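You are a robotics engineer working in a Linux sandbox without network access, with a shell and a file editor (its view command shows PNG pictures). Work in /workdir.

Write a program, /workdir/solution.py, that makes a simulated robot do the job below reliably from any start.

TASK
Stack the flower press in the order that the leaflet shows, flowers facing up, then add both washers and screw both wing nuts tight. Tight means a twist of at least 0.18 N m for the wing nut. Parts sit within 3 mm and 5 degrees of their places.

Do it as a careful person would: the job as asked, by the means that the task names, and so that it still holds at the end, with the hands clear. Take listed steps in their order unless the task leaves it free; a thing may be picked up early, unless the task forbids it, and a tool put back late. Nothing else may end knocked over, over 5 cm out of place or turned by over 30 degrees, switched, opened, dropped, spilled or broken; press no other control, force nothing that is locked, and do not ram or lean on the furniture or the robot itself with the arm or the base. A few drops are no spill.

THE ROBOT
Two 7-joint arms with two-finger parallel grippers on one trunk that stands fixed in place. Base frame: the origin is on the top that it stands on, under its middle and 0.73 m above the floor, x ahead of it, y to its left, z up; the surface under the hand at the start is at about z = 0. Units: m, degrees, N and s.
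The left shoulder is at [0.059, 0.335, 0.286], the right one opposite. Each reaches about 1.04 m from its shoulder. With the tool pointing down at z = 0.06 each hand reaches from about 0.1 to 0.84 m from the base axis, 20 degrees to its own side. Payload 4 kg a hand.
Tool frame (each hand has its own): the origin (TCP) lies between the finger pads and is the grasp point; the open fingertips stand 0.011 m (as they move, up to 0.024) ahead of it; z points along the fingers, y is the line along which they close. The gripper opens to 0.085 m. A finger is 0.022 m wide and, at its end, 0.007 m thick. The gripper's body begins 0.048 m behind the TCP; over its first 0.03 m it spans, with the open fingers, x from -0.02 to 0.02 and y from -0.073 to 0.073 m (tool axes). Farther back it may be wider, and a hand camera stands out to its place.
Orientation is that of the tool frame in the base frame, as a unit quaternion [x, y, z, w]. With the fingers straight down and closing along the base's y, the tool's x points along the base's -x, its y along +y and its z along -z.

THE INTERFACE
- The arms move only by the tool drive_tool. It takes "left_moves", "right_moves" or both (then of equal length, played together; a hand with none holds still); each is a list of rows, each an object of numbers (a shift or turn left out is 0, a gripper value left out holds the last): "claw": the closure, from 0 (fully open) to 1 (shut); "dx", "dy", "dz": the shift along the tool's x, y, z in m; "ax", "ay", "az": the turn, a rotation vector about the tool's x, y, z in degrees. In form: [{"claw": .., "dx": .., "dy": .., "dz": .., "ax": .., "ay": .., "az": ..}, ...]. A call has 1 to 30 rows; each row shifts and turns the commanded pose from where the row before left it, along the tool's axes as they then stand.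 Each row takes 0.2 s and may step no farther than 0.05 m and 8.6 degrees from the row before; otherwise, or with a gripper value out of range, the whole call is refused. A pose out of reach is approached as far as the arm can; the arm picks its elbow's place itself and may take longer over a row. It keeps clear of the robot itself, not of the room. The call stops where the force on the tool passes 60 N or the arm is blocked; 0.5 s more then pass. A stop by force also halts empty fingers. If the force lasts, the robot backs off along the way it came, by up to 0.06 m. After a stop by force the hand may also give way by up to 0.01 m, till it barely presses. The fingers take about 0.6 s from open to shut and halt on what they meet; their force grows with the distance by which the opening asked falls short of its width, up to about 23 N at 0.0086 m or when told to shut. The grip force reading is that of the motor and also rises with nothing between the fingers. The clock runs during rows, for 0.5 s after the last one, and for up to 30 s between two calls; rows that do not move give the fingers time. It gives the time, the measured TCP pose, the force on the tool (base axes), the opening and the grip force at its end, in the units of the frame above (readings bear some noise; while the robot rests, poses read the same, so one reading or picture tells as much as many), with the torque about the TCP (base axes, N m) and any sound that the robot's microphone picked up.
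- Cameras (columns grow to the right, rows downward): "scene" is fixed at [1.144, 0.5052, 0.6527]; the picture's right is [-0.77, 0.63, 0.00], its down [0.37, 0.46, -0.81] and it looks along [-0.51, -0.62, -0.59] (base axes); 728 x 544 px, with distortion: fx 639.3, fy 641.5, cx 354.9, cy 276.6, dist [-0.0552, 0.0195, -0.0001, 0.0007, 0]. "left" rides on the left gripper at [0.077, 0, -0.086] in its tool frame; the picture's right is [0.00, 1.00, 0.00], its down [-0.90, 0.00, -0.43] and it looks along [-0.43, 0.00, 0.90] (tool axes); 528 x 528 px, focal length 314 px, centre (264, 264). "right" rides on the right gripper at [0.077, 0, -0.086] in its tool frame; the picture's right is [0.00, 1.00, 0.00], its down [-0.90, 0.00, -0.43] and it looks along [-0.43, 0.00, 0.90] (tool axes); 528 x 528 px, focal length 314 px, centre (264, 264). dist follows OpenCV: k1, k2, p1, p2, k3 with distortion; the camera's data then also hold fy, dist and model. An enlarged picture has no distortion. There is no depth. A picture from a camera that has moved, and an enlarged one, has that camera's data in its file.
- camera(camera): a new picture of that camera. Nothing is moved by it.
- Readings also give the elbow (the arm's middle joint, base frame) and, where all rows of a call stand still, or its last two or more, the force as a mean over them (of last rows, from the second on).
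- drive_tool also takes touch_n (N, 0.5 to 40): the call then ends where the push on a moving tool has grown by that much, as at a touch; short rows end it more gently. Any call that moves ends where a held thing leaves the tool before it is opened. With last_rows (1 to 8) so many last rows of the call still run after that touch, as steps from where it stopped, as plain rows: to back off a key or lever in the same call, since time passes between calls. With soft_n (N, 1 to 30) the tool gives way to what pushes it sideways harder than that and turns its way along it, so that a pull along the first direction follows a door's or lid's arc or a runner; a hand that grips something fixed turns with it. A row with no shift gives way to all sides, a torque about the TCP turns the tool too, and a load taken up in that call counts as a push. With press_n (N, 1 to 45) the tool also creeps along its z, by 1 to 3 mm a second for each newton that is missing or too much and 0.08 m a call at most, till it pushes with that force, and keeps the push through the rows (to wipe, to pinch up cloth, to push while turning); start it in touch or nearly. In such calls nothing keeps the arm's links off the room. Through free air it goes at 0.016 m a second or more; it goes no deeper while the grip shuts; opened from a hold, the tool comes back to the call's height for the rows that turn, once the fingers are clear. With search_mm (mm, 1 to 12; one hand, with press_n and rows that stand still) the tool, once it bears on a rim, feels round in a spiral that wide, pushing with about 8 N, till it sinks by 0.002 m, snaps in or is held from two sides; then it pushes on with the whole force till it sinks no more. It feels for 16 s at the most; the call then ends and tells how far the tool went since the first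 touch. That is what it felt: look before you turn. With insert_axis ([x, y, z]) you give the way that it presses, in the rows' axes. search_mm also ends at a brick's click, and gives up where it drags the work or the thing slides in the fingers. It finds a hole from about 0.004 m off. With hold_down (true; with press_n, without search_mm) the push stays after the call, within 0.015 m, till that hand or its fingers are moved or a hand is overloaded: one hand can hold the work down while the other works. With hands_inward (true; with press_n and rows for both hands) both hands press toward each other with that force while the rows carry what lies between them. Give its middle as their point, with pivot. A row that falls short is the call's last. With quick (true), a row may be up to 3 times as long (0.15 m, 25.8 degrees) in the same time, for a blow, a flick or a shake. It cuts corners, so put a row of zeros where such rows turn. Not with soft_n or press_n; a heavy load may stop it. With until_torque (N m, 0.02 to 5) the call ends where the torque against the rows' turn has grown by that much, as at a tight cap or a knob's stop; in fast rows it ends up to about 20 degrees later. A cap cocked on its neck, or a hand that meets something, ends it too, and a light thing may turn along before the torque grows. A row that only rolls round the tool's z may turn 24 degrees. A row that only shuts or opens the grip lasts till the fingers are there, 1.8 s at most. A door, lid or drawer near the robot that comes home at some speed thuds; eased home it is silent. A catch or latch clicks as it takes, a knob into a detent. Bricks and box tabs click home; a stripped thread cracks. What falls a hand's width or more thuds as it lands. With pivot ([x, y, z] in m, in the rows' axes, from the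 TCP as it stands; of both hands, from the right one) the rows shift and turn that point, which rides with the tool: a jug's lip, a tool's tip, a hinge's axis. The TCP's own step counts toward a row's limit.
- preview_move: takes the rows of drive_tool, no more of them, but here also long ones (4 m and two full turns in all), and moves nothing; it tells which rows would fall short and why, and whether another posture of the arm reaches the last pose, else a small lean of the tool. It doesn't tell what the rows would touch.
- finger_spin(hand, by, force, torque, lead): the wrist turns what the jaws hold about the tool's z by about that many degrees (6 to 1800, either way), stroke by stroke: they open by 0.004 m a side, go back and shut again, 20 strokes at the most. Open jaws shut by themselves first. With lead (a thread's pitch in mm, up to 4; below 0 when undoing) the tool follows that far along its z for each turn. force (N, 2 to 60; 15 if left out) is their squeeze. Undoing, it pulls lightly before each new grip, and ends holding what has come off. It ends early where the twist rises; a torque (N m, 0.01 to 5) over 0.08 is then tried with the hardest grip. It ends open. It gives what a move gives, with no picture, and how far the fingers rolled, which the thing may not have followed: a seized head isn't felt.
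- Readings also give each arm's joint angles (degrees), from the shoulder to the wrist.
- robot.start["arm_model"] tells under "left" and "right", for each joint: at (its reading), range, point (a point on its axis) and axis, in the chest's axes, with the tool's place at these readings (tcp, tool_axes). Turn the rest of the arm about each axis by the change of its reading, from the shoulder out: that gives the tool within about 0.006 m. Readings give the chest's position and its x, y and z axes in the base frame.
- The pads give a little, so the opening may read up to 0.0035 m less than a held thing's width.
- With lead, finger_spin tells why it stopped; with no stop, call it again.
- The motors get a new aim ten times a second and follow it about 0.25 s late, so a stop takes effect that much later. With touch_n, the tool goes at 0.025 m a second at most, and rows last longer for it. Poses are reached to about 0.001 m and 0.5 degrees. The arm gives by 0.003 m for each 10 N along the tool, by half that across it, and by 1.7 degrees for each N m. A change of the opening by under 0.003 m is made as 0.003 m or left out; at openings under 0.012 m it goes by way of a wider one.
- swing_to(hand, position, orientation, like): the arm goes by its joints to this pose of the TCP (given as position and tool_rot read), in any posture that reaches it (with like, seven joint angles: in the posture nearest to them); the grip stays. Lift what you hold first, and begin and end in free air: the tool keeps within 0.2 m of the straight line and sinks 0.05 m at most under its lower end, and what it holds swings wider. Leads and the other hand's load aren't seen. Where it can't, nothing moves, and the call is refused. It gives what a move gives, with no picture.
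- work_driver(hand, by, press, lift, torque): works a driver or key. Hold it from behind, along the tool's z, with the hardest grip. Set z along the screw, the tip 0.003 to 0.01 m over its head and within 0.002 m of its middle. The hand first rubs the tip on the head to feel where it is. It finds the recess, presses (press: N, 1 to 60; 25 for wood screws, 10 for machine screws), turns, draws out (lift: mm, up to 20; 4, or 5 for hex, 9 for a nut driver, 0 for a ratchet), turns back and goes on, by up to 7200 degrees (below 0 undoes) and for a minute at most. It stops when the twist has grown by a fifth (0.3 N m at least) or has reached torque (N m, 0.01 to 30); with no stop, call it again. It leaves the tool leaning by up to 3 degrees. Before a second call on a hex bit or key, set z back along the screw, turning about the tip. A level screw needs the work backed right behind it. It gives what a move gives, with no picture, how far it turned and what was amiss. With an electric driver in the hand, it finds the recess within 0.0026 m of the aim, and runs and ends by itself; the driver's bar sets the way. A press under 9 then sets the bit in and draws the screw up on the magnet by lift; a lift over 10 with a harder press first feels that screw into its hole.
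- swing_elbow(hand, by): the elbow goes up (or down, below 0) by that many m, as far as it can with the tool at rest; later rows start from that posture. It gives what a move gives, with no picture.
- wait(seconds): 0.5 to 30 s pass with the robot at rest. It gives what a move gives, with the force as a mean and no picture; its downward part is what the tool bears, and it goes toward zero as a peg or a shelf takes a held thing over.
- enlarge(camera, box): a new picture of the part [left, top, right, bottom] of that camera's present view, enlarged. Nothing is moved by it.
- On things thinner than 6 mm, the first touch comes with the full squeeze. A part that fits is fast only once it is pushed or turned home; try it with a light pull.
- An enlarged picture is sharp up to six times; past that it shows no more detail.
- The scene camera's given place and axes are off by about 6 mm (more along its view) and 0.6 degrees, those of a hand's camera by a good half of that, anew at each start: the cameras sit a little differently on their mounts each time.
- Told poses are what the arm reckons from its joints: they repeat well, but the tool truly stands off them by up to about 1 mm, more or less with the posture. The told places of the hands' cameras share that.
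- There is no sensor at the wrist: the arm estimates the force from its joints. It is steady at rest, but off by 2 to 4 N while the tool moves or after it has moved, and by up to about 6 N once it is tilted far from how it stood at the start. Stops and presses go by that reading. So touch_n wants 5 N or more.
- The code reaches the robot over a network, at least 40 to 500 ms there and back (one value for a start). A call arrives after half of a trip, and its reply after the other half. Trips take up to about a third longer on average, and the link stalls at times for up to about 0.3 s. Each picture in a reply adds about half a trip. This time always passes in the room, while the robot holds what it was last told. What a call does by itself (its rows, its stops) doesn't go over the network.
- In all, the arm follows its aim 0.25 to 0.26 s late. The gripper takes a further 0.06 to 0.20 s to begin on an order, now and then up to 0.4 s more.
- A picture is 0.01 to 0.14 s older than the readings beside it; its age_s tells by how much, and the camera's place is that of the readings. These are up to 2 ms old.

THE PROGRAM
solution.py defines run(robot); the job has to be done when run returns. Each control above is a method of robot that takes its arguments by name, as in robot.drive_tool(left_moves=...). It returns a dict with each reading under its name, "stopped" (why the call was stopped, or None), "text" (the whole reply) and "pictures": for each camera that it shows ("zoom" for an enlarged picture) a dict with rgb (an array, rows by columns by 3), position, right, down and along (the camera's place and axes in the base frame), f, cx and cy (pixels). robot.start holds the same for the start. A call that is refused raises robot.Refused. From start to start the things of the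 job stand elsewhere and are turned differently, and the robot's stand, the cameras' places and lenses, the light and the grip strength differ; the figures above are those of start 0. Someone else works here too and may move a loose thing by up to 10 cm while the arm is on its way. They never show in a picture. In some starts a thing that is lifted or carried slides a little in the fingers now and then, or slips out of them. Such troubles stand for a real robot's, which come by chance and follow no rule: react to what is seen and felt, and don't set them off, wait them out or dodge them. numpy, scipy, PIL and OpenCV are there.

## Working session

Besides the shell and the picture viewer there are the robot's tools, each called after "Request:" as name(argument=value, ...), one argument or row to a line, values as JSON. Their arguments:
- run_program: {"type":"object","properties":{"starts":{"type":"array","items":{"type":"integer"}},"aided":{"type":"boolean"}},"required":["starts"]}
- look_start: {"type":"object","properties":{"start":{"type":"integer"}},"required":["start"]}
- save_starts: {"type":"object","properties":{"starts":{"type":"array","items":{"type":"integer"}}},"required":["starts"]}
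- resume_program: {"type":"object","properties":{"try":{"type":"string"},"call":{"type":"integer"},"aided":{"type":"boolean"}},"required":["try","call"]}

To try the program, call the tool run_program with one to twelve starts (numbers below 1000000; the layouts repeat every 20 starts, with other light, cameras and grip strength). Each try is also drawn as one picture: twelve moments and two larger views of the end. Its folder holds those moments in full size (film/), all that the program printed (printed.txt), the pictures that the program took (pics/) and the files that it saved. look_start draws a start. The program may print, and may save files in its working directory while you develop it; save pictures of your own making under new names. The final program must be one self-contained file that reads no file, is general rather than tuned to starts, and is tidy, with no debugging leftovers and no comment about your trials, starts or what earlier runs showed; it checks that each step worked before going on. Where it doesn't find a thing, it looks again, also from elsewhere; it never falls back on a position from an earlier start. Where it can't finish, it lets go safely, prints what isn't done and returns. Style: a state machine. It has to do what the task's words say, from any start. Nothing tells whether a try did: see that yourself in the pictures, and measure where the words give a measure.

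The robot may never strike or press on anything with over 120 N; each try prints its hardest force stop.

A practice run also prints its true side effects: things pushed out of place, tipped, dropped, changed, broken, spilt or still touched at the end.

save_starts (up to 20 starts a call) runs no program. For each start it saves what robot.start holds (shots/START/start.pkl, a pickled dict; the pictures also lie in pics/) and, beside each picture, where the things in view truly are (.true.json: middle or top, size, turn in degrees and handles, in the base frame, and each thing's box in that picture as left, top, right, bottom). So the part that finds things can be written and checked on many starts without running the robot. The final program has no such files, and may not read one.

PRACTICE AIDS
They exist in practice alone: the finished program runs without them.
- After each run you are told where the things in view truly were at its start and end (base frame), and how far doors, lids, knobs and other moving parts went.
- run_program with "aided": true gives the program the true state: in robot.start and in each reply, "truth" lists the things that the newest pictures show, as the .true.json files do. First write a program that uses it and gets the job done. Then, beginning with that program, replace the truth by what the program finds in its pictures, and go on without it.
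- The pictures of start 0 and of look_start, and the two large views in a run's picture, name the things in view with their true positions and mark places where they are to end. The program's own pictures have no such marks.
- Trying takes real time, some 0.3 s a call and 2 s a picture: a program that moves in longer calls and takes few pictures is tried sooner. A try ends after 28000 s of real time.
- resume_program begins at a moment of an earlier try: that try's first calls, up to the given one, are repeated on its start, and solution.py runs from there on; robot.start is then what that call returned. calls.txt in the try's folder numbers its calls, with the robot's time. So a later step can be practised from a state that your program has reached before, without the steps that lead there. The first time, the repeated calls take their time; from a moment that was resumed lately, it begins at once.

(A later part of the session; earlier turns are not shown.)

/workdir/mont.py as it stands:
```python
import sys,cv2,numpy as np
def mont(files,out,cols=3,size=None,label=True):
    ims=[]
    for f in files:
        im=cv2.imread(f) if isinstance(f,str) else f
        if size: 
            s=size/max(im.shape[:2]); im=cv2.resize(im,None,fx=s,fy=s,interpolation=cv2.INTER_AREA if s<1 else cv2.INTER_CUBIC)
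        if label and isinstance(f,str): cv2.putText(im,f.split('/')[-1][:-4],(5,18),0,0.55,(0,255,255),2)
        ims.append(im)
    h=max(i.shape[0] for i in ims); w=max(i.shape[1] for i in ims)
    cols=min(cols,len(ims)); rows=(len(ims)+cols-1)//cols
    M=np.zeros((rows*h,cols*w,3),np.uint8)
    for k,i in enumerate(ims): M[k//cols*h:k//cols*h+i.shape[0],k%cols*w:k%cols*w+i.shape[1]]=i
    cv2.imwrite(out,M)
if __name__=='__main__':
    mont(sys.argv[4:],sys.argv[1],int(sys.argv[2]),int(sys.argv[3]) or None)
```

View /workdir/runs/029_start118/film.png

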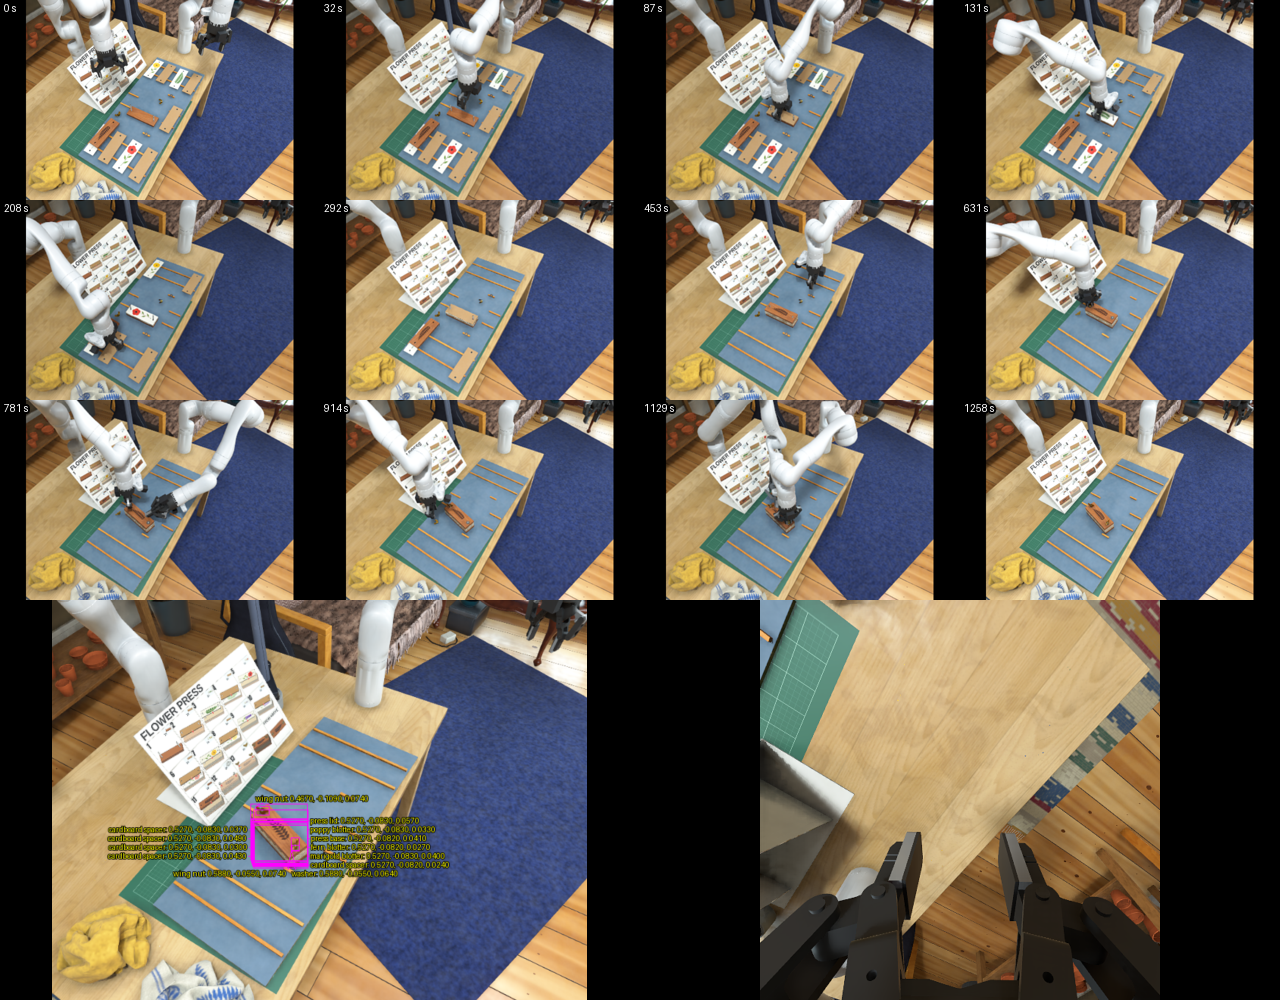

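```bash
cd /workdir && cut -c1-170 runs/029_start118/printed.txt | grep -v "^     q " | awk '/STEP DONE 12/{f=1} f' | awk '/> start_nut/{g=1} g' | head -75
```

```text
> start_nut ('nut', 1) t 561.1 n 420 cpu 65
     plan right [  0.494  -0.131   0.127 150.      0.   ] 0.675
     bolt [-3.237  1.971]
     in hand [-0.9  1.7 -0.3] [ 1.1  0.6 -0.4] 1.0
     stop r p [ 466.8 -112.4   98.3] [150.   -0.1] err [0.7 0.6 4.9] F [-1.2, 0.0, 1.4] w 0.0137 stopped in row 1 (right hand): the force on the tool changed by as much a
     nut on the bolt [-0.455 -0.147 -2.801]
     started r p [ 465.1 -112.6   97.5] [-29.5   0. ] err [0.2 2.  3.2] F [-0.9, 4.2, 4.4] w 0.0137  
> screw_nut ('nut', 1) t 577.9 n 429 cpu 65
     nut on bolt [0.109 0.019 5.381] 151.727 0.319
     eased 286.495 {}
     plan right [  0.466  -0.114   0.122 151.727   0.   ] 0.7
     stroke [ 465.2 -112.5   90.4] az -28 F [-4.8, 0.7, 12.8] Tz 0.06 w 13.3  
     stroke [ 466.1 -113.    88.9] az -28 F [-3.9, -0.3, 10.4] Tz 0.11 w 12.6  
     stroke [ 465.5 -112.5   90.6] az -28 F [-4.6, -0.9, 15.0] Tz 0.12 w 12.6  
     stroke [ 465.9 -112.9   90.9] az -28 F [-6.6, -1.3, 15.3] Tz -0.01 w 12.6  
> screw_nut ('nut', 1) t 625.8 n 446 cpu 67
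     nut on bolt [-1.396 -0.112  4.502] 172.863 1.017
     eased 307.631 {}
     plan right [  0.465  -0.114   0.122 172.863   0.   ] 0.588
     stroke [ 467.2 -113.5   88.4] az -7 F [-0.9, -1.8, 9.5] Tz 0.06 w 12.9  
     stroke [ 466.4 -113.4   90.7] az -7 F [-2.2, -0.9, 13.0] Tz -0.11 w 12.9  
     stroke [ 466.5 -113.    90.8] az -7 F [-1.6, -1.0, 14.1] Tz -0.08 w 12.9  
     stroke [ 467.2 -113.6   90.5] az -7 F [-3.1, 0.1, 12.9] Tz -0.06 w 12.6  
> screw_nut ('nut', 1) t 663.6 n 461 cpu 68
     nut on bolt [ 1.519 -0.957  1.646] 13.505 0.944
     eased 148.273 {}
     plan right [  0.466  -0.115   0.122 193.505   0.   ] 0.381
     stroke [ 468.7 -113.4   89.4] az 14 F [-0.9, 0.9, 8.8] Tz -0.07 w 12.6  
> screw_nut ('nut', 1) t 675.3 n 467 cpu 69
     nut on bolt [2.967 0.65  1.426] 34.272 0.836
     eased 169.04 {}
     plan right [ 0.469 -0.114  0.122 34.272  0.   ] -0.539
     stroke [ 469.1 -113.9   90.4] az -101 F [-5.7, -1.7, 12.4] Tz -0.02 w 13.7  
> screw_nut ('nut', 1) t 689.2 n 473 cpu 70
     nut on bolt [-0.585  0.9    0.603] 80.022 0.948
     eased 214.79 {}
> hold_press ('nut', 1) t 689.2 n 474 cpu 71
     plan left [  0.529  -0.011   0.131  90.    -60.   ] 0.607
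     touch l p [528.1 -11.9  79.1] [ 89.7 -59.9] err [-1.  -0.4  0.3] F [-1.6, -0.9, -0.3] w 0.0  
     bear [ 1.022  0.464 -0.329] [-0.7, -2.6, -2.4] [  0.528  -0.012   0.076  89.708 -59.912]
     bear [ 0.82   0.343 -0.344] [-1.3, -0.3, -1.1] [  0.528  -0.012   0.073  89.679 -59.941]
     bear [ 0.818  0.469 -0.832] [-2.0, -1.5, -0.8] [  0.528  -0.012   0.071  89.708 -59.912]
     bear [ 0.615  0.272 -0.134] [0.2, -1.9, -2.0] [  0.528  -0.012   0.067  89.708 -59.912]
     bear [1.013 0.138 0.001] [-1.0, -1.0, 0.3] [  0.527  -0.012   0.064  89.708 -59.912]
     bear [ 0.511  0.027 -0.15 ] [-0.1, -1.8, -1.1] [  0.528  -0.012   0.061  89.789 -59.912]
     bear [ 0.809 -0.057 -0.302] [-0.1, 0.0, -1.9] [  0.528  -0.012   0.058  89.679 -59.941]
     bear [ 1.207  0.068 -0.09 ] [0.2, -1.7, -1.4] [  0.527  -0.011   0.055  89.708 -59.912]
Setback: the fingers did not come down on the lid.
> recover ('nut', 1) t 708.3 n 486 cpu 72
> locate_press ('nut', 1) t 710.4 n 488 cpu 72
     plan left [   0.515   -0.066    0.258 -134.       0.   ] 0.726
     press [ 0.527 -0.083  0.064] -149.843
     stock nut 457,-182,14.7 y-62 t90 s0.64
> revisit_press ('nut', 1) t 717.1 n 490 cpu 78
     plan right [  0.47   -0.116   0.122 160.      0.   ] 0.715
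> screw_nut ('nut', 1) t 735.8 n 493 cpu 78
     nut on bolt [-0.362  1.394  1.095] 80.711 2.1
     eased 230.554 {}
> hold_press ('nut', 1) t 735.8 n 494 cpu 79
     plan left [  0.549  -0.031   0.131  90.    -60.   ] 0.746
     stop l p [548.7 -30.8  85.4] [ 90. -60.] err [-0.1  0.6  6.6] F [-1.2, -1.3, -0.9] w 0.0 stopped in row 1 (left hand): the force on the tool changed by as much as wa
     touch l p [548.7 -30.8  85.4] [ 90. -60.] err [0. 0. 0.] F [-1.2, -1.3, -0.9] w 0.0 stopped in row 1 (left hand): the force on the tool changed by as much as was ask
     bear [-0.306 -0.135 -2.665] [-1.9, -0.3, 2.4] [  0.549  -0.031   0.085  90.041 -60.163]
     bear [-0.804 -0.147 -5.216] [-0.2, -1.2, 6.1] [  0.549  -0.031   0.085  89.942 -60.455]
     bear [-1.003 -0.132 -8.068] [-0.4, -0.7, 9.4] [  0.549  -0.031   0.084  89.872 -60.635]
     bear [ -1.202  -0.13  -10.77 ] [-1.7, 1.5, 15.0] [  0.549  -0.031   0.084  89.843 -60.746]
     bear [ -1.501   0.618 -13.245] [-1.2, 2.3, 19.5] [  0.549  -0.031   0.084  89.815 -60.997]
     bear [ -1.801   1.245 -14.63 ] [-1.4, 2.5, 21.7] [  0.549  -0.031   0.084  89.747 -61.177]
     plan right [  0.469  -0.114   0.122 160.      0.   ] 0.726
> tighten_nut ('nut', 1) t 758.1 n 505 cpu 81
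     nut on bolt [-0.251 -0.342  0.987] 80.19 1.646
     plan right [ 0.469 -0.115  0.122 80.19   0.   ] 0.269
     [ 468.4 -115.1   91.7] az 58 F [-4.2, -1.7, 0.7] Tz 0.01 w 13.7   holder [548.9 -31.5  83.5] [-1.5, 1.3, 21.8]
     [ 468.1 -114.9   91.4] az 35 F [-4.5, -0.8, -0.1] Tz 0.03 w 13.7   holder [549.  -31.5  83.5] [-1.0, 0.7, 21.3]
     [ 468.1 -114.5   91.4] az 13 F [-5.3, 0.1, -0.1] Tz 0.00 w 13.7   holder [549.  -31.6  83.5] [-1.1, 0.7, 21.5]
```

```bash
cd /workdir && cut -c1-190 runs/029_start118/printed.txt | sed -n '1,/STEP DONE 2 /p' | grep -v "^     q " ; cut -c1-190 runs/029_start118/printed.txt | sed -n '/STEP DONE 7 /,/STEP DONE 8 /p;/STEP DONE 11 /,/STEP DONE 12 /p'
```

```text
> find_workplace  t 0 n 0 cpu 1
> read_leaflet  t 10.3 n 5 cpu 2
     plan left [ 0.246 -0.139  0.378 43.791  0.   ] 0.567
     leaflet [ 1.603 -1.768 13.172] [ 0.289 -0.099  0.002] 133.796 1.0
     board [ 0.485 -0.02   0.008] 136.0 ['spacer', 'fern', 'spacer', 'poppy', 'spacer', 'marigold', 'spacer', 'lavender', 'spacer', 'lid']
> locate_press ('spacer', 0) t 16.7 n 7 cpu 3
     plan left [ 0.485 -0.02   0.258 46.     0.   ] 0.699
     press [ 0.511 -0.064  0.021] 46.235
     stock spacer 568,73,16.3 y134 t0 s1.97 | lid 555,-260,31.3 y-50 t2 s1.60 | spacer 637,-239,14.3 y136 t2 s1.58
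> calibrate ('spacer', 0) t 19.6 n 9 cpu 6
     bolts [1.775 0.283] 130.628 46.173
     bolts [ 0.156 -1.813] 130.077 46.189
     bolts [-1.764  0.554] 130.503 46.152
     bolts [-0.855  1.297] 130.081 46.093
     calibrated left [-0.066  2.823 -1.365] [ 0.322 -0.014 -0.011] 0.198 8 [ 0.512 -0.064] 46.167
> calibrate ('spacer', 0) t 34.6 n 25 cpu 8
     bolts [ 1.914 -1.135] 134.083 45.639
     bolts [-4.032 -0.825] 133.672 45.728
     bolts [-1.057  4.161] 133.895 45.711
     bolts [3.295 1.979] 133.88 45.841
     calibrated right [-0.331 -2.726  1.062] [ 0.195 -0.062 -0.036] 0.299 8 [ 0.511 -0.064] 45.73
> take_plate ('spacer', 0) t 55.6 n 42 cpu 11
     plan left [  0.568   0.073   0.116 313.871   0.   ] 0.639
     stock spacer 568,73,18.4 y134 t0 s2.00
     grip [  0.568   0.073   0.029 313.887   0.   ] 5 0.0
     grasp l p [567.9  72.4  29.3] [-46.1  -0.1] err [-0.2 -0.1 -0.1] F [-0.3, -1.2, 0.3] w 0.0548  
> thread_plate ('spacer', 0) t 75.6 n 50 cpu 12
     plan left [   0.492    0.017    0.174 -134.209    0.037] 0.678
     bolts [ 0.592 -0.749] 132.192 46.177
     in hand [0.7 0.2 0.8] [0.2 0.2 0.1] 1.0
     entered [-0.1  0.1 -0.1] [-0.9  0.  -0. ] 1.0
     down l p [510.9 -65.3  41.8] [-133.6   -0. ] err [-0.4 -0.2 -0.9] F [1.5, -3.1, 0.3] w 0.0548  
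> check_stack ('spacer', 0) t 89.1 n 65 cpu 13
     top spacer spacer 0.0 [-1.1 -0.1  0. ] [-0.3 -0.1 -0.4] 0.917
     STEP DONE 1 job66.pkl
> search ('fern', 0) t 89.1 n 66 cpu 13
     plan right [ 0.327  0.133  0.258 46.     0.   ] 0.601
     stock spacer 378,263,19.5 y132 t1 s1.95 | spacer 257,144,19.6 y134 t1 s1.93 | fern 318,204,21.7 y136 t3 s1.92 | marigold 197,85,19.2 y133 t2 s1.89
> take_plate ('fern', 0) t 99.7 n 69 cpu 15
     plan right [  0.318   0.204   0.116 316.07    0.   ] 0.455
     stock fern 317,204,18.0 y136 t1 s2.07 | spacer 256,144,18.8 y133 t2 s1.76 | spacer 378,264,15.6 y132 t2 s1.54
     grip [  0.317   0.203   0.031 315.936   0.   ] 4 0.0
     grasp r p [316.4 203.5  31. ] [-44.   0.] err [-0.3  0.1  0.4] F [0.2, 1.3, 0.5] w 0.0551  
> thread_plate ('fern', 0) t 112.5 n 75 cpu 16
     plan right [ 0.43  -0.048  0.174 46.191 -0.139] 0.677
     bolts [-1.14  -0.321] 132.372 45.728
     in hand [ 0.9 -0.6  0.5] [-0.6 -0.2  0.2] 0.962
     stop r p [511.7 -65.6  88.9] [45.4  0.3] err [-0.2 -0.2  5. ] F [-1.9, -0.3, -0.2] w 0.0551 stopped in row 1 (right hand): the force on the tool changed by as much as was asked; the  
     entered [ 0.  -0.1  0.1] [ 0.7  0.2 -0.1] 1.0
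Setback: the fern did not go over the bolts.
> recover ('fern', 0) t 120.2 n 85 cpu 17
> thread_plate ('fern', 0) t 121.3 n 86 cpu 17
     plan right [ 0.429 -0.048  0.174 45.642 -0.192] 0.676
     bolts [-0.097 -1.018] 132.343 45.414
     in hand [-0.   0.1 -0.1] [-0.4  0.1  0. ] 0.949
     entered [-0.  -0.2  0.3] [ 1.4  0.  -0.1] 1.0
     down r p [511.4 -65.4  46.1] [45.4 -0.2] err [-0.3  0.7 -0.5] F [-1.2, -0.5, 0.6] w 0.0551  
> check_stack ('fern', 0) t 133.9 n 101 cpu 17
     top fern fern 180.0 [ 0.8 -0.2  1.3] [-0.5 -0.5 -0.4] 0.917
     STEP DONE 2 job102.pkl
     STEP DONE 7 job211.pkl
> search ('lavender', 0) t 280.1 n 211 cpu 29
     plan left [   0.485   -0.02     0.258 -134.       0.   ] 0.7
     q l [10, 54, -77, 65, 53, 95, 61] swivel 62 [-0.6  0.7 -1.4] [ 0.3 -0.2 -0.1]
     stock spacer 678,186,-4.3 y45 t1 s1.59 under spacer | spacer 698,126,32.7 y45 t1 s1.39
     plan right [ 0.327  0.133  0.258 46.     0.   ] 0.616
     q l [-85, 36, -83, 74, 36, 99, 40] swivel 50 [1.  0.8 1.7] [-0.2 -0.2 -0. ]
     q r [30, 48, -68, 69, 43, 88, -44] swivel 52 [-0.   1.3 -0.3] [0.1 0.1 0.1]
     stock 
     plan right [ 0.643 -0.173  0.258 46.     0.   ] 0.7
     q r [-6, 57, -68, 49, 51, 98, 7] swivel 60 [-0.4  0.8 -0.6] [ 0.2 -0.   0.1]
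     stock spacer 759,-119,20.0 y132 t0 s1.95 | lid 555,-262,28.4 y-49 t2 s1.87
> take_plate ('lavender', 0) t 301.4 n 219 cpu 34
     plan right [  0.555  -0.262   0.116 130.691   0.   ] -0.693
     q r [-29, 66, -82, 90, 66, 83, 73] swivel 70 [ 0.1  1.  -0.5] [-0.3 -0.1 -0.1]
     stock lid 556,-264,29.4 y-50 t0 s1.72
     grip [  0.571  -0.282   0.04  130.054   0.   ] 2 0.024
     grasp r p [ 571.4 -281.4   39.3] [129.9  -0.1] err [ 0.   0.5 -0.2] F [-0.9, -0.2, 0.5] w 0.0551  
> put_down ('lavender', 0) t 315.3 n 225 cpu 36
     plan right [  0.272   0.126   0.116 133.339  -0.106] 0.348
     q r [-85, 41, -90, 74, 42, 102, 45] swivel 60 [ 1.1 -0.3  0.9] [-0.1  0.2  0.1]
     q r [37, 48, -51, 89, 41, 62, 36] swivel 38 [-0.   0.2 -0.8] [-0.1 -0.1 -0.2]
     stop r p [272.9 126.1  36.9] [133.5  -0.3] err [0.6 0.  3.1] F [-0.1, -0.3, 1.6] w 0.0551 stopped in row 1 (right hand): the force on the tool changed by as much as was asked; the  
     put down r p [272.9 126.1  36.9] [133.5  -0.3] err [0. 0. 0.] F [-0.1, -0.3, 1.6] w 0.0551 stopped in row 1 (right hand): the force on the tool changed by as much as was asked; the  
> take_plate ('lavender', 0) t 334.8 n 232 cpu 38
     plan right [  0.555  -0.262   0.116 130.691   0.   ] 0.349
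     q r [-22, 50, -54, 90, 43, 63, 88] swivel 40 [ 0.4 -1.3  0.9] [-0.2  0.2  0.1]
     stock lavender 577,-298,18.6 y136 t0 s1.98
> take_plate ('lavender', 0) t 338.5 n 234 cpu 39
     plan right [  0.577  -0.298   0.116 315.577   0.   ] 0.656
     q r [-2, 40, -9, 87, 7, 54, -53] swivel 6 [0.1 1.2 1. ] [-0.1 -0.2  0.1]
     stock lavender 578,-298,18.0 y136 t0 s2.04
     grip [  0.578  -0.298   0.031 315.6     0.   ] 4 0.0
     grasp r p [ 577.4 -297.5   29.9] [-44.5  -0.2] err [-0.8  0.4 -0.7] F [-0.8, -0.9, 1.7] w 0.0551  
> thread_plate ('lavender', 0) t 352.4 n 240 cpu 40
     plan right [ 0.432 -0.05   0.174 45.611 -0.406] 0.677
     q r [14, 34, -35, 93, 21, 61, -10] swivel 20 [ 0.1 -0.3  0.5] [ 0.  -0.  -0.1]
     bolts [-1.03  -0.014] 132.236 -134.633
     in hand [ 0.3 -0.4 -0.3] [-1.9 -0.1 -0. ] 0.939
     stop r p [512.9 -68.5  88.1] [45.  -0.4] err [ 0.5 -0.4  4.1] F [-1.0, -0.8, -0.9] w 0.0551 stopped in row 1 (right hand): the force on the tool changed by as much as was asked; the  
     entered [-0.  -0.3  0.1] [ 2.2  0.6 -0.1] 1.0
Setback: the lavender did not go over the bolts.
> recover ('lavender', 0) t 359.9 n 250 cpu 40
> thread_plate ('lavender', 0) t 360.8 n 251 cpu 40
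     plan right [ 0.432 -0.049  0.175 45.356 -0.88 ] 0.531
     q r [15, 34, -35, 93, 21, 61, -10] swivel 20 [-1.3 -1.3  0.3] [-0.2  0.3 -0.2]
     bolts [-0.009 -0.355] 132.269 -134.719
     in hand [-0.   0.2 -0.2] [-1.4  0.1 -0. ] 0.963
     stop r p [512.9 -68.6  87.8] [45.7 -0.7] err [0.8 0.4 4.1] F [-1.3, 0.8, 1.0] w 0.0548 stopped in row 1 (right hand): the force on the tool changed by as much as was asked; the  
     entered [ 0.  -0.2  0.2] [ 1.2 -0.7 -0. ] 1.0
Setback: the lavender did not go over the bolts.
> recover ('lavender', 0) t 368.3 n 263 cpu 41
> thread_plate ('lavender', 0) t 369.2 n 264 cpu 41
     plan right [ 0.431 -0.05   0.174 45.312 -0.248] 0.826
     q r [15, 33, -34, 93, 21, 60, -10] swivel 20 [-0.5 -1.1 -0.2] [-0.1 -0.2 -0.1]
     bolts [ 0.272 -0.186] 132.342 -134.746
     in hand [-0.1  0.2 -0.2] [-1.2  0.1 -0. ] 0.963
     entered [ 0.  -0.3  0.2] [2.6 0.1 0. ] 1.0
     down r p [512.3 -69.2  65.6] [45.3 -0.3] err [-0.3 -0.1 -0.5] F [-1.0, -0.4, 1.8] w 0.0548  
> check_stack ('lavender', 0) t 378.4 n 277 cpu 41
     top lavender lavender 0.0 [0.  0.1 0.4] [0.6 0.4 0.1] 0.944
     STEP DONE 8 job278.pkl
     STEP DONE 11 job351.pkl
> take_washer ('washer', -1) t 470.5 n 351 cpu 49
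     plan right [  0.614  -0.076   0.116 250.    -10.   ] 0.732
     q l [-74, 23, -50, 74, 17, 90, 67] swivel 24 [ 2.2 -1.3  0.9] [-0.  -0.1  0.3]
     q r [21, 46, 0, 75, -9, 54, -126] swivel 2 [ 0.4  0.1 -0.3] [-0.   0.2 -0.2]
     stock washer 616,-69,15.0 y0 t0 s0.86
     washer [ 0.616 -0.069  0.015] 0.822 [ 0.615 -0.07   0.017] 0.296 1.0
     plan right [ 0.615 -0.07   0.116 20.     0.   ] 0.702
     q r [15, 53, -24, 62, 21, 69, -18] swivel 20 [ 0.1 -0.  -0.1] [-0.3 -0.  -0. ]
     grasp r p [615.2 -69.8  35.5] [21.7  0.2] err [-0.3 -0.1 -0.4] F [-2.0, 0.8, 0.1] w 0.0181  
> thread_washer ('washer', -1) t 492.0 n 363 cpu 49
     plan right [ 0.534 -0.032  0.116 20.845  0.205] 0.7
     q r [19, 47, -26, 77, 21, 61, -27] swivel 20 [-0.3  0.3  0. ] [-0.1  0.  -0. ]
     bolt [0.605 1.316]
     in hand [-1.1  1.3  0. ] [-3.5 -6.8 -0. ] 0.982
     stop r p [564.5 -20.1  94.5] [21.2 -6.5] err [-0.1  0.4  5.6] F [-2.0, 0.3, 1.7] w 0.0163 stopped in row 1 (right hand): the force on the tool changed by as much as was asked; the  
     entered r p [564.5 -20.1  94.5] [21.2 -6.5] err [0. 0. 0.] F [-2.0, 0.3, 1.7] w 0.0163 stopped in row 1 (right hand): the force on the tool changed by as much as was asked; the  
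     in hand [ 0.  -0.   0.1] [0.1 0.1 0. ] 0.982
Setback: the washer did not go over the bolt.
> recover ('washer', -1) t 498.5 n 372 cpu 50
> thread_washer ('washer', -1) t 499.4 n 373 cpu 50
     plan right [  0.571  -0.043   0.116 111.243  -6.524] 0.537
     q r [14, 54, -41, 68, 40, 73, 54] swivel 34 [-0.6 -0.5 -0.1] [ 0.1 -0.1  0.3]
     bolt [ 0.152 -1.219]
     in hand [ 0.2 -0.1  0.2] [ 0.4 -0.3  0. ] 0.93
     stop r p [560.6 -18.9  94.2] [111.2  -6.9] err [-0.3 -0.1  5.1] F [-1.3, 0.1, -0.1] w 0.0163 stopped in row 1 (right hand): the force on the tool changed by as much as was asked; the  
     entered r p [560.6 -18.9  94.2] [111.2  -6.9] err [0. 0. 0.] F [-1.3, 0.1, -0.1] w 0.0163 stopped in row 1 (right hand): the force on the tool changed by as much as was asked; the  
     in hand [-0.1  0.  -0.1] [-0.3  0.1 -0. ] 1.0
Setback: the washer did not go over the bolt.
> recover ('washer', -1) t 507.7 n 382 cpu 50
> thread_washer ('washer', -1) t 508.6 n 383 cpu 50
     plan right [  0.546  -0.003   0.116 306.052  -6.903] 0.702
     q r [25, 48, -10, 70, 1, 63, -86] swivel 8 [-0.3 -0.4 -0.9] [-0.1 -0.  -0.3]
     bolt [1.05  0.068]
     in hand [-0.   0.  -0.1] [0.3 0.3 0. ] 1.0
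     entered r p [563.2 -25.   88.9] [-54.2  -6.3] err [ 0.2 -0.4 -0.6] F [-1.5, 1.5, 0.9] w 0.0163  
     in hand [0.6 0.  0.7] [-0.1 -0.5 -0. ] 0.842
> check_washer ('washer', -1) t 519.3 n 393 cpu 50
     bolt [0.029 0.062]
     washer on the lid [-0.225 -0.749] 1.132
     STEP DONE 12 job394.pkl
```

```bash
cd /workdir && P=runs/029_start118/pics; ls $P | grep png | awk -F_ '($1>=85 && $1<=115) || ($1>=270 && $1<=310) || ($1>=400 && $1<=450)' | tr '\n' ' '; sed -n '76,86p;364,394p' runs/029_start118/calls.txt | cut -c1-150
```

```text
086_right.png 094_right.png 095_zoom.png 096_zoom.png 097_zoom.png 102_right.png 106_right.png 107_zoom.png 108_zoom.png 109_zoom.png 271_right.png 278_right.png 279_zoom.png 280_zoom.png 281_zoom.png 286_right.png 289_right.png 290_zoom.png 291_zoom.png 292_zoom.png 300_right.png 303_right.png 304_zoom.png 305_zoom.png 306_zoom.png 407_zoom.png 414_zoom.png 417_zoom.png 425_zoom.png 428_zoom.png 433_zoom.png 437_zoom.png 439_right.png 441_right.png 442_zoom.png 76 115.5 s drive_tool
77 115.5 s camera
78 115.7 s enlarge
79 115.8 s enlarge
80 116.2 s enlarge
81 117.6 s drive_tool
82 118.4 s drive_tool
83 119.2 s drive_tool
84 120.2 s drive_tool
85 120.3 s camera
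86 121.3 s drive_tool
364 493.0 s drive_tool
365 493.1 s enlarge
366 494.2 s drive_tool
367 495.0 s drive_tool
368 495.8 s drive_tool
369 496.6 s drive_tool
370 497.4 s drive_tool
371 498.5 s drive_tool
372 498.5 s enlarge
373 499.4 s drive_tool
374 502.4 s drive_tool
375 502.5 s enlarge
376 503.5 s drive_tool
377 504.4 s drive_tool
378 505.1 s drive_tool
379 505.9 s drive_tool
380 506.7 s drive_tool
381 507.7 s drive_tool
382 507.8 s enlarge
383 508.6 s drive_tool
384 513.3 s drive_tool
385 513.4 s enlarge
386 514.2 s drive_tool
387 515.0 s drive_tool
388 515.8 s drive_tool
389 516.6 s drive_tool
390 516.7 s enlarge
391 517.8 s drive_tool
392 518.5 s drive_tool
393 519.3 s drive_tool
394 519.4 s enlarge
```

```bash
cd /workdir && P=runs/029_start118/pics; python3 mont.py v/a.png 4 420 $P/407_zoom.png $P/414_zoom.png $P/417_zoom.png $P/425_zoom.png $P/428_zoom.png $P/433_zoom.png $P/102_right.png $P/286_right.png $P/300_right.png $P/095_zoom.png $P/096_zoom.png $P/097_zoom.png
```

```text
(no output)
```

View /workdir/v/a.png

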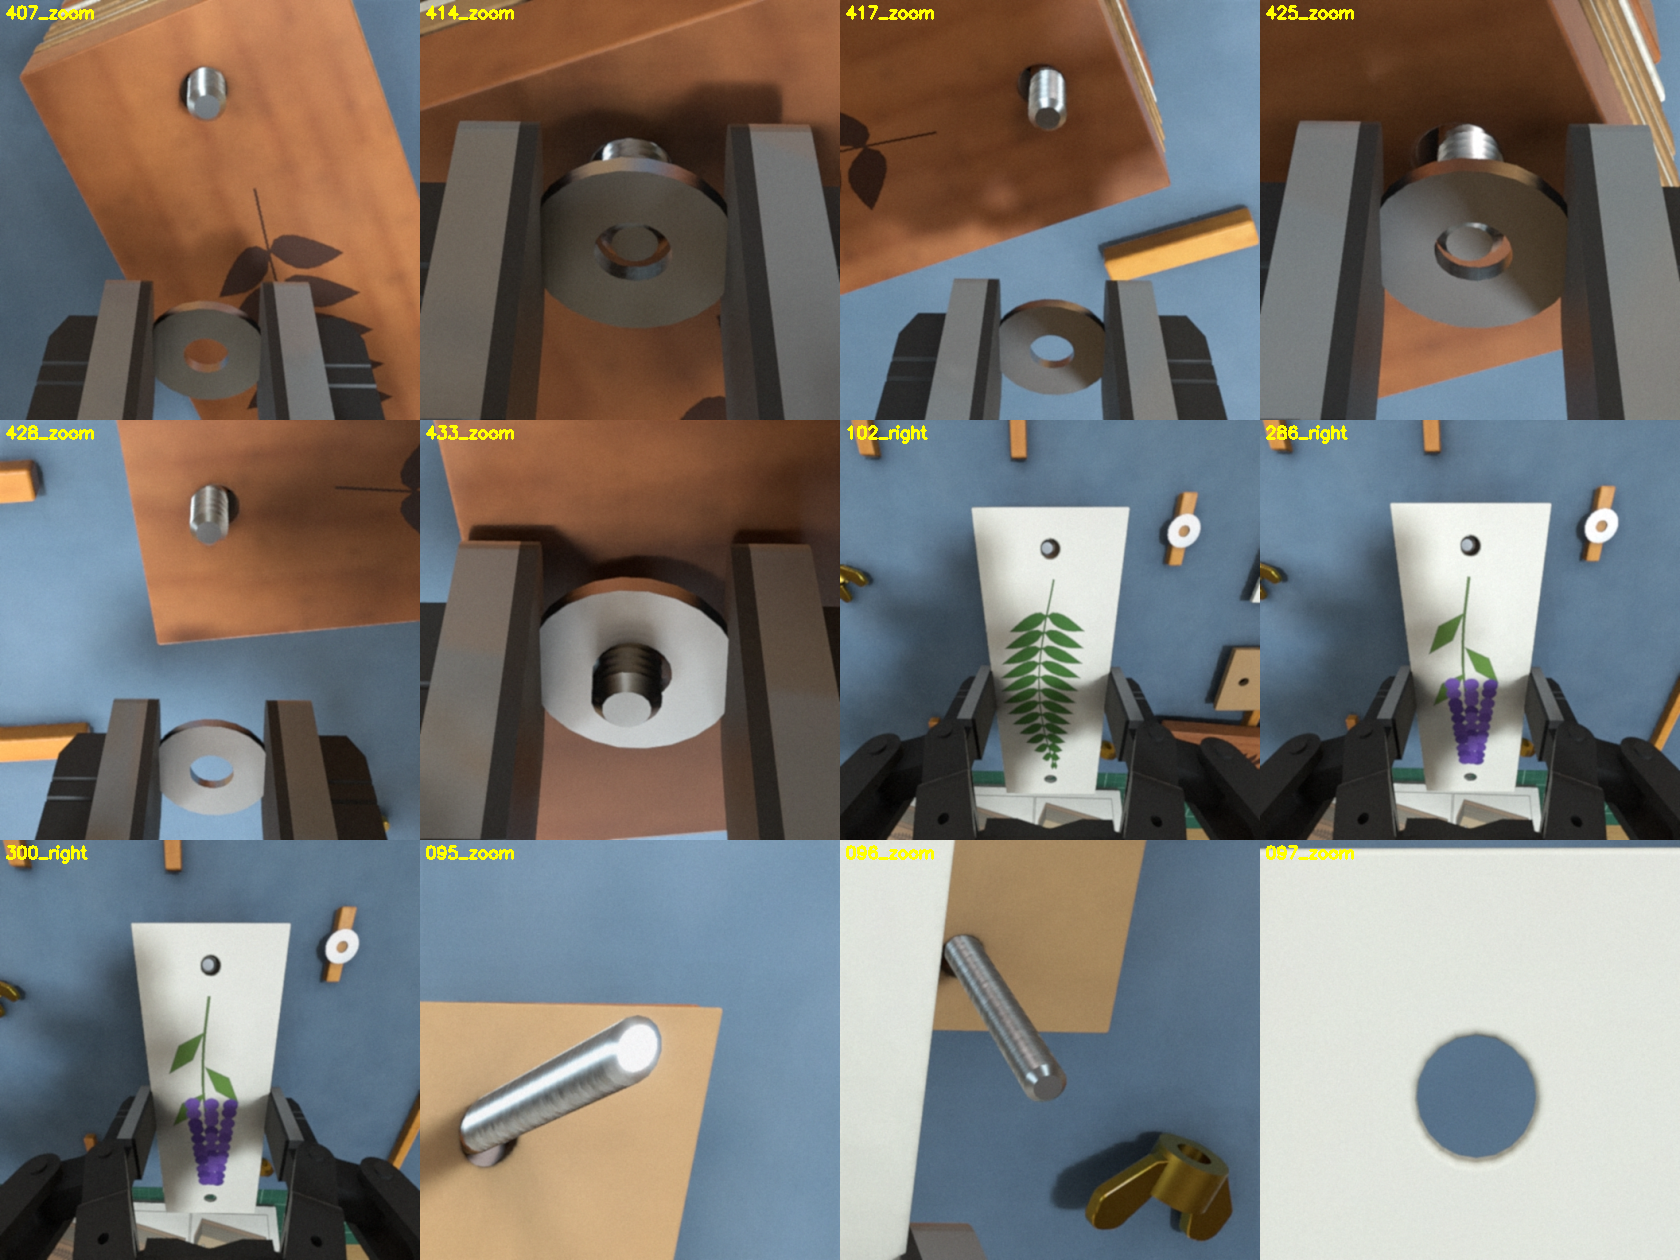

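```bash
cd /workdir && cat res.sh res2.sh; cat dev/lib.py; P=runs/029_start118/pics; ls $P | grep png | awk -F_ '($1>=460 && $1<=560)' | tr '\n' ' '; python3 mont.py v/a.png 4 400 $(ls $P/*zoom.png | awk -F/ '{split($4,a,"_"); if (a[1]>=465 && a[1]<=560) print}')
```

```text
#!/bin/bash
# res.sh runs/X/jobN.pkl [state] : build a solution that resumes from that pickle
cd /workdir; ./emb.sh $1 >/dev/null; N=$(basename $1 .pkl); N=${N#job}
cat > /tmp/x.py <<P
def run(robot):
    job=restore(Counted(robot,$N),'emb.pkl'); job.run(job.${2:-next_step})
P
./build.sh dev/dbg.py dev/_emb.py /tmp/x.py; echo call $N
#!/bin/bash
# res2.sh runs/X/jobN.pkl CALL state [python code] : resume at any call from an earlier pickle
cd /workdir; ./emb.sh $1 >/dev/null
cat > /tmp/x.py <<P
def run(robot):
    job=restore(Counted(robot,$2),'emb.pkl')
    for a in job.arms:
        a.reading=robot.start; a.aim=a.frame; a.parked=a.pose[2]>0.35
    job.arm=min(job.arms,key=lambda a:a.pose[2])
    $4
    job.run(job.$3)
P
./build.sh dev/dbg.py dev/_emb.py /tmp/x.py; echo call $2
import json,sys,glob,pickle,time,os
_d='/workdir/dev'
for _f in sorted(glob.glob(_d+'/p[0-9]*.py')): exec(compile(open(_f).read(),_f,'exec'))
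np.set_printoptions(precision=4,suppress=True,linewidth=170)
sys.path.insert(0,_d+'/..')
from mont import mont
def load(f):
    d=json.load(open(f[:-4]+'.json')); d={k:(np.array(v) if isinstance(v,list) else v) for k,v in d.items()}
    d['rgb']=cv2.imread(f)[:,:,::-1].copy(); return d
def bgr(a): return np.clip(a,0,255).astype(np.uint8)[:,:,::-1].copy()
def draw(im,view,pts,col=(0,255,0),r=1):
    for u in view.project(np.asarray(pts)): 
        if abs(u).max()<5000: cv2.circle(im,(int((u[0]-.5)*16),int((u[1]-.5)*16)),r*16,col,-1,cv2.LINE_AA,4)
def things(i):
    th={}
    for c in ['scene','left','right']:
        for x in json.load(open(f'shots/{i}/pics/000_{c}.true.json'))['things']: th[(x['name'],tuple(x.get('centre',[0])))]=x
    return list(th.values())
STARTS=sorted(int(f.split('/')[1]) for f in glob.glob('shots/*/start.pkl'))
exec(open(_d+'/dbg.py').read())
def layout(i):
    """offline Job for layout i, from the saved truth"""
    i=33 if i==13 else i
    class R: start=pickle.load(open(f'shots/{i}/start.pkl','rb'))
    job=Job(R); T=things(i)
    for k in STARTS:
        if k%20==i%20 and k!=i: T=T+[t for t in things(k) if not any(t['name']==u['name'] and gap(t.get('centre',[9,9]),u.get('centre',[0,0]))<0.01 for u in T)]
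    truth_survey(job,[t for t in T if any(w in t['name'] for w in ('press','spacer','blotter','washer','nut')) and 'centre' in t])
    v=View(R.start['pictures']['scene']); job.room.board=find_board(v)
    if job.room.leaflet is None: job.room.leaflet=find_leaflet(v,job.room.board)
    return job
def terms(self,poses,opening=FULL_OPENING):
    import inspect
    poses = np.atleast_2d(poses)
    joints, elbow, wrist = self.posture(poses)
    slack = np.minimum(joints - self.limits[:, 0], self.limits[:, 1] - joints) - JOINT_MARGIN
    spheres = hand_spheres(opening)
    hand = poses[:, None, :3] + np.einsum("nij,kj->nki", tool_axes(poses[:, 3], poses[:, 4]), spheres[:, :3])
    links = np.stack([a + t * (b - a) for a, b in ((self.shoulder, elbow), (elbow, wrist)) for t in np.linspace(0.25, 1, 6)], axis=1)
    for k in range(len(poses)):
        w=(self.room.to_work(hand[k])-spheres[:,3])[2:]
        print('   ',self.side[0],poses[k].round(3),'q',joints[k].round(),'slack %.0f'%slack[k].min(),'span %.3f'%np.linalg.norm(wrist[k]-self.shoulder),'work %.3f(%d)'%(w.min(),w.argmin()+2),'leaf %.3f'%(self.room.to_leaflet(hand[k])-spheres[:,3]).min(),'links %.3f'%np.minimum(self.room.to_work(links[k]),self.room.to_leaflet(links[k])).min(),'ease %.2f'%self.ease(poses[k],opening)[0])
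467_zoom.png 468_zoom.png 475_zoom.png 493_zoom.png 509_zoom.png 516_zoom.png 522_zoom.png 539_left.png 543_zoom.png 556_zoom.png 
```

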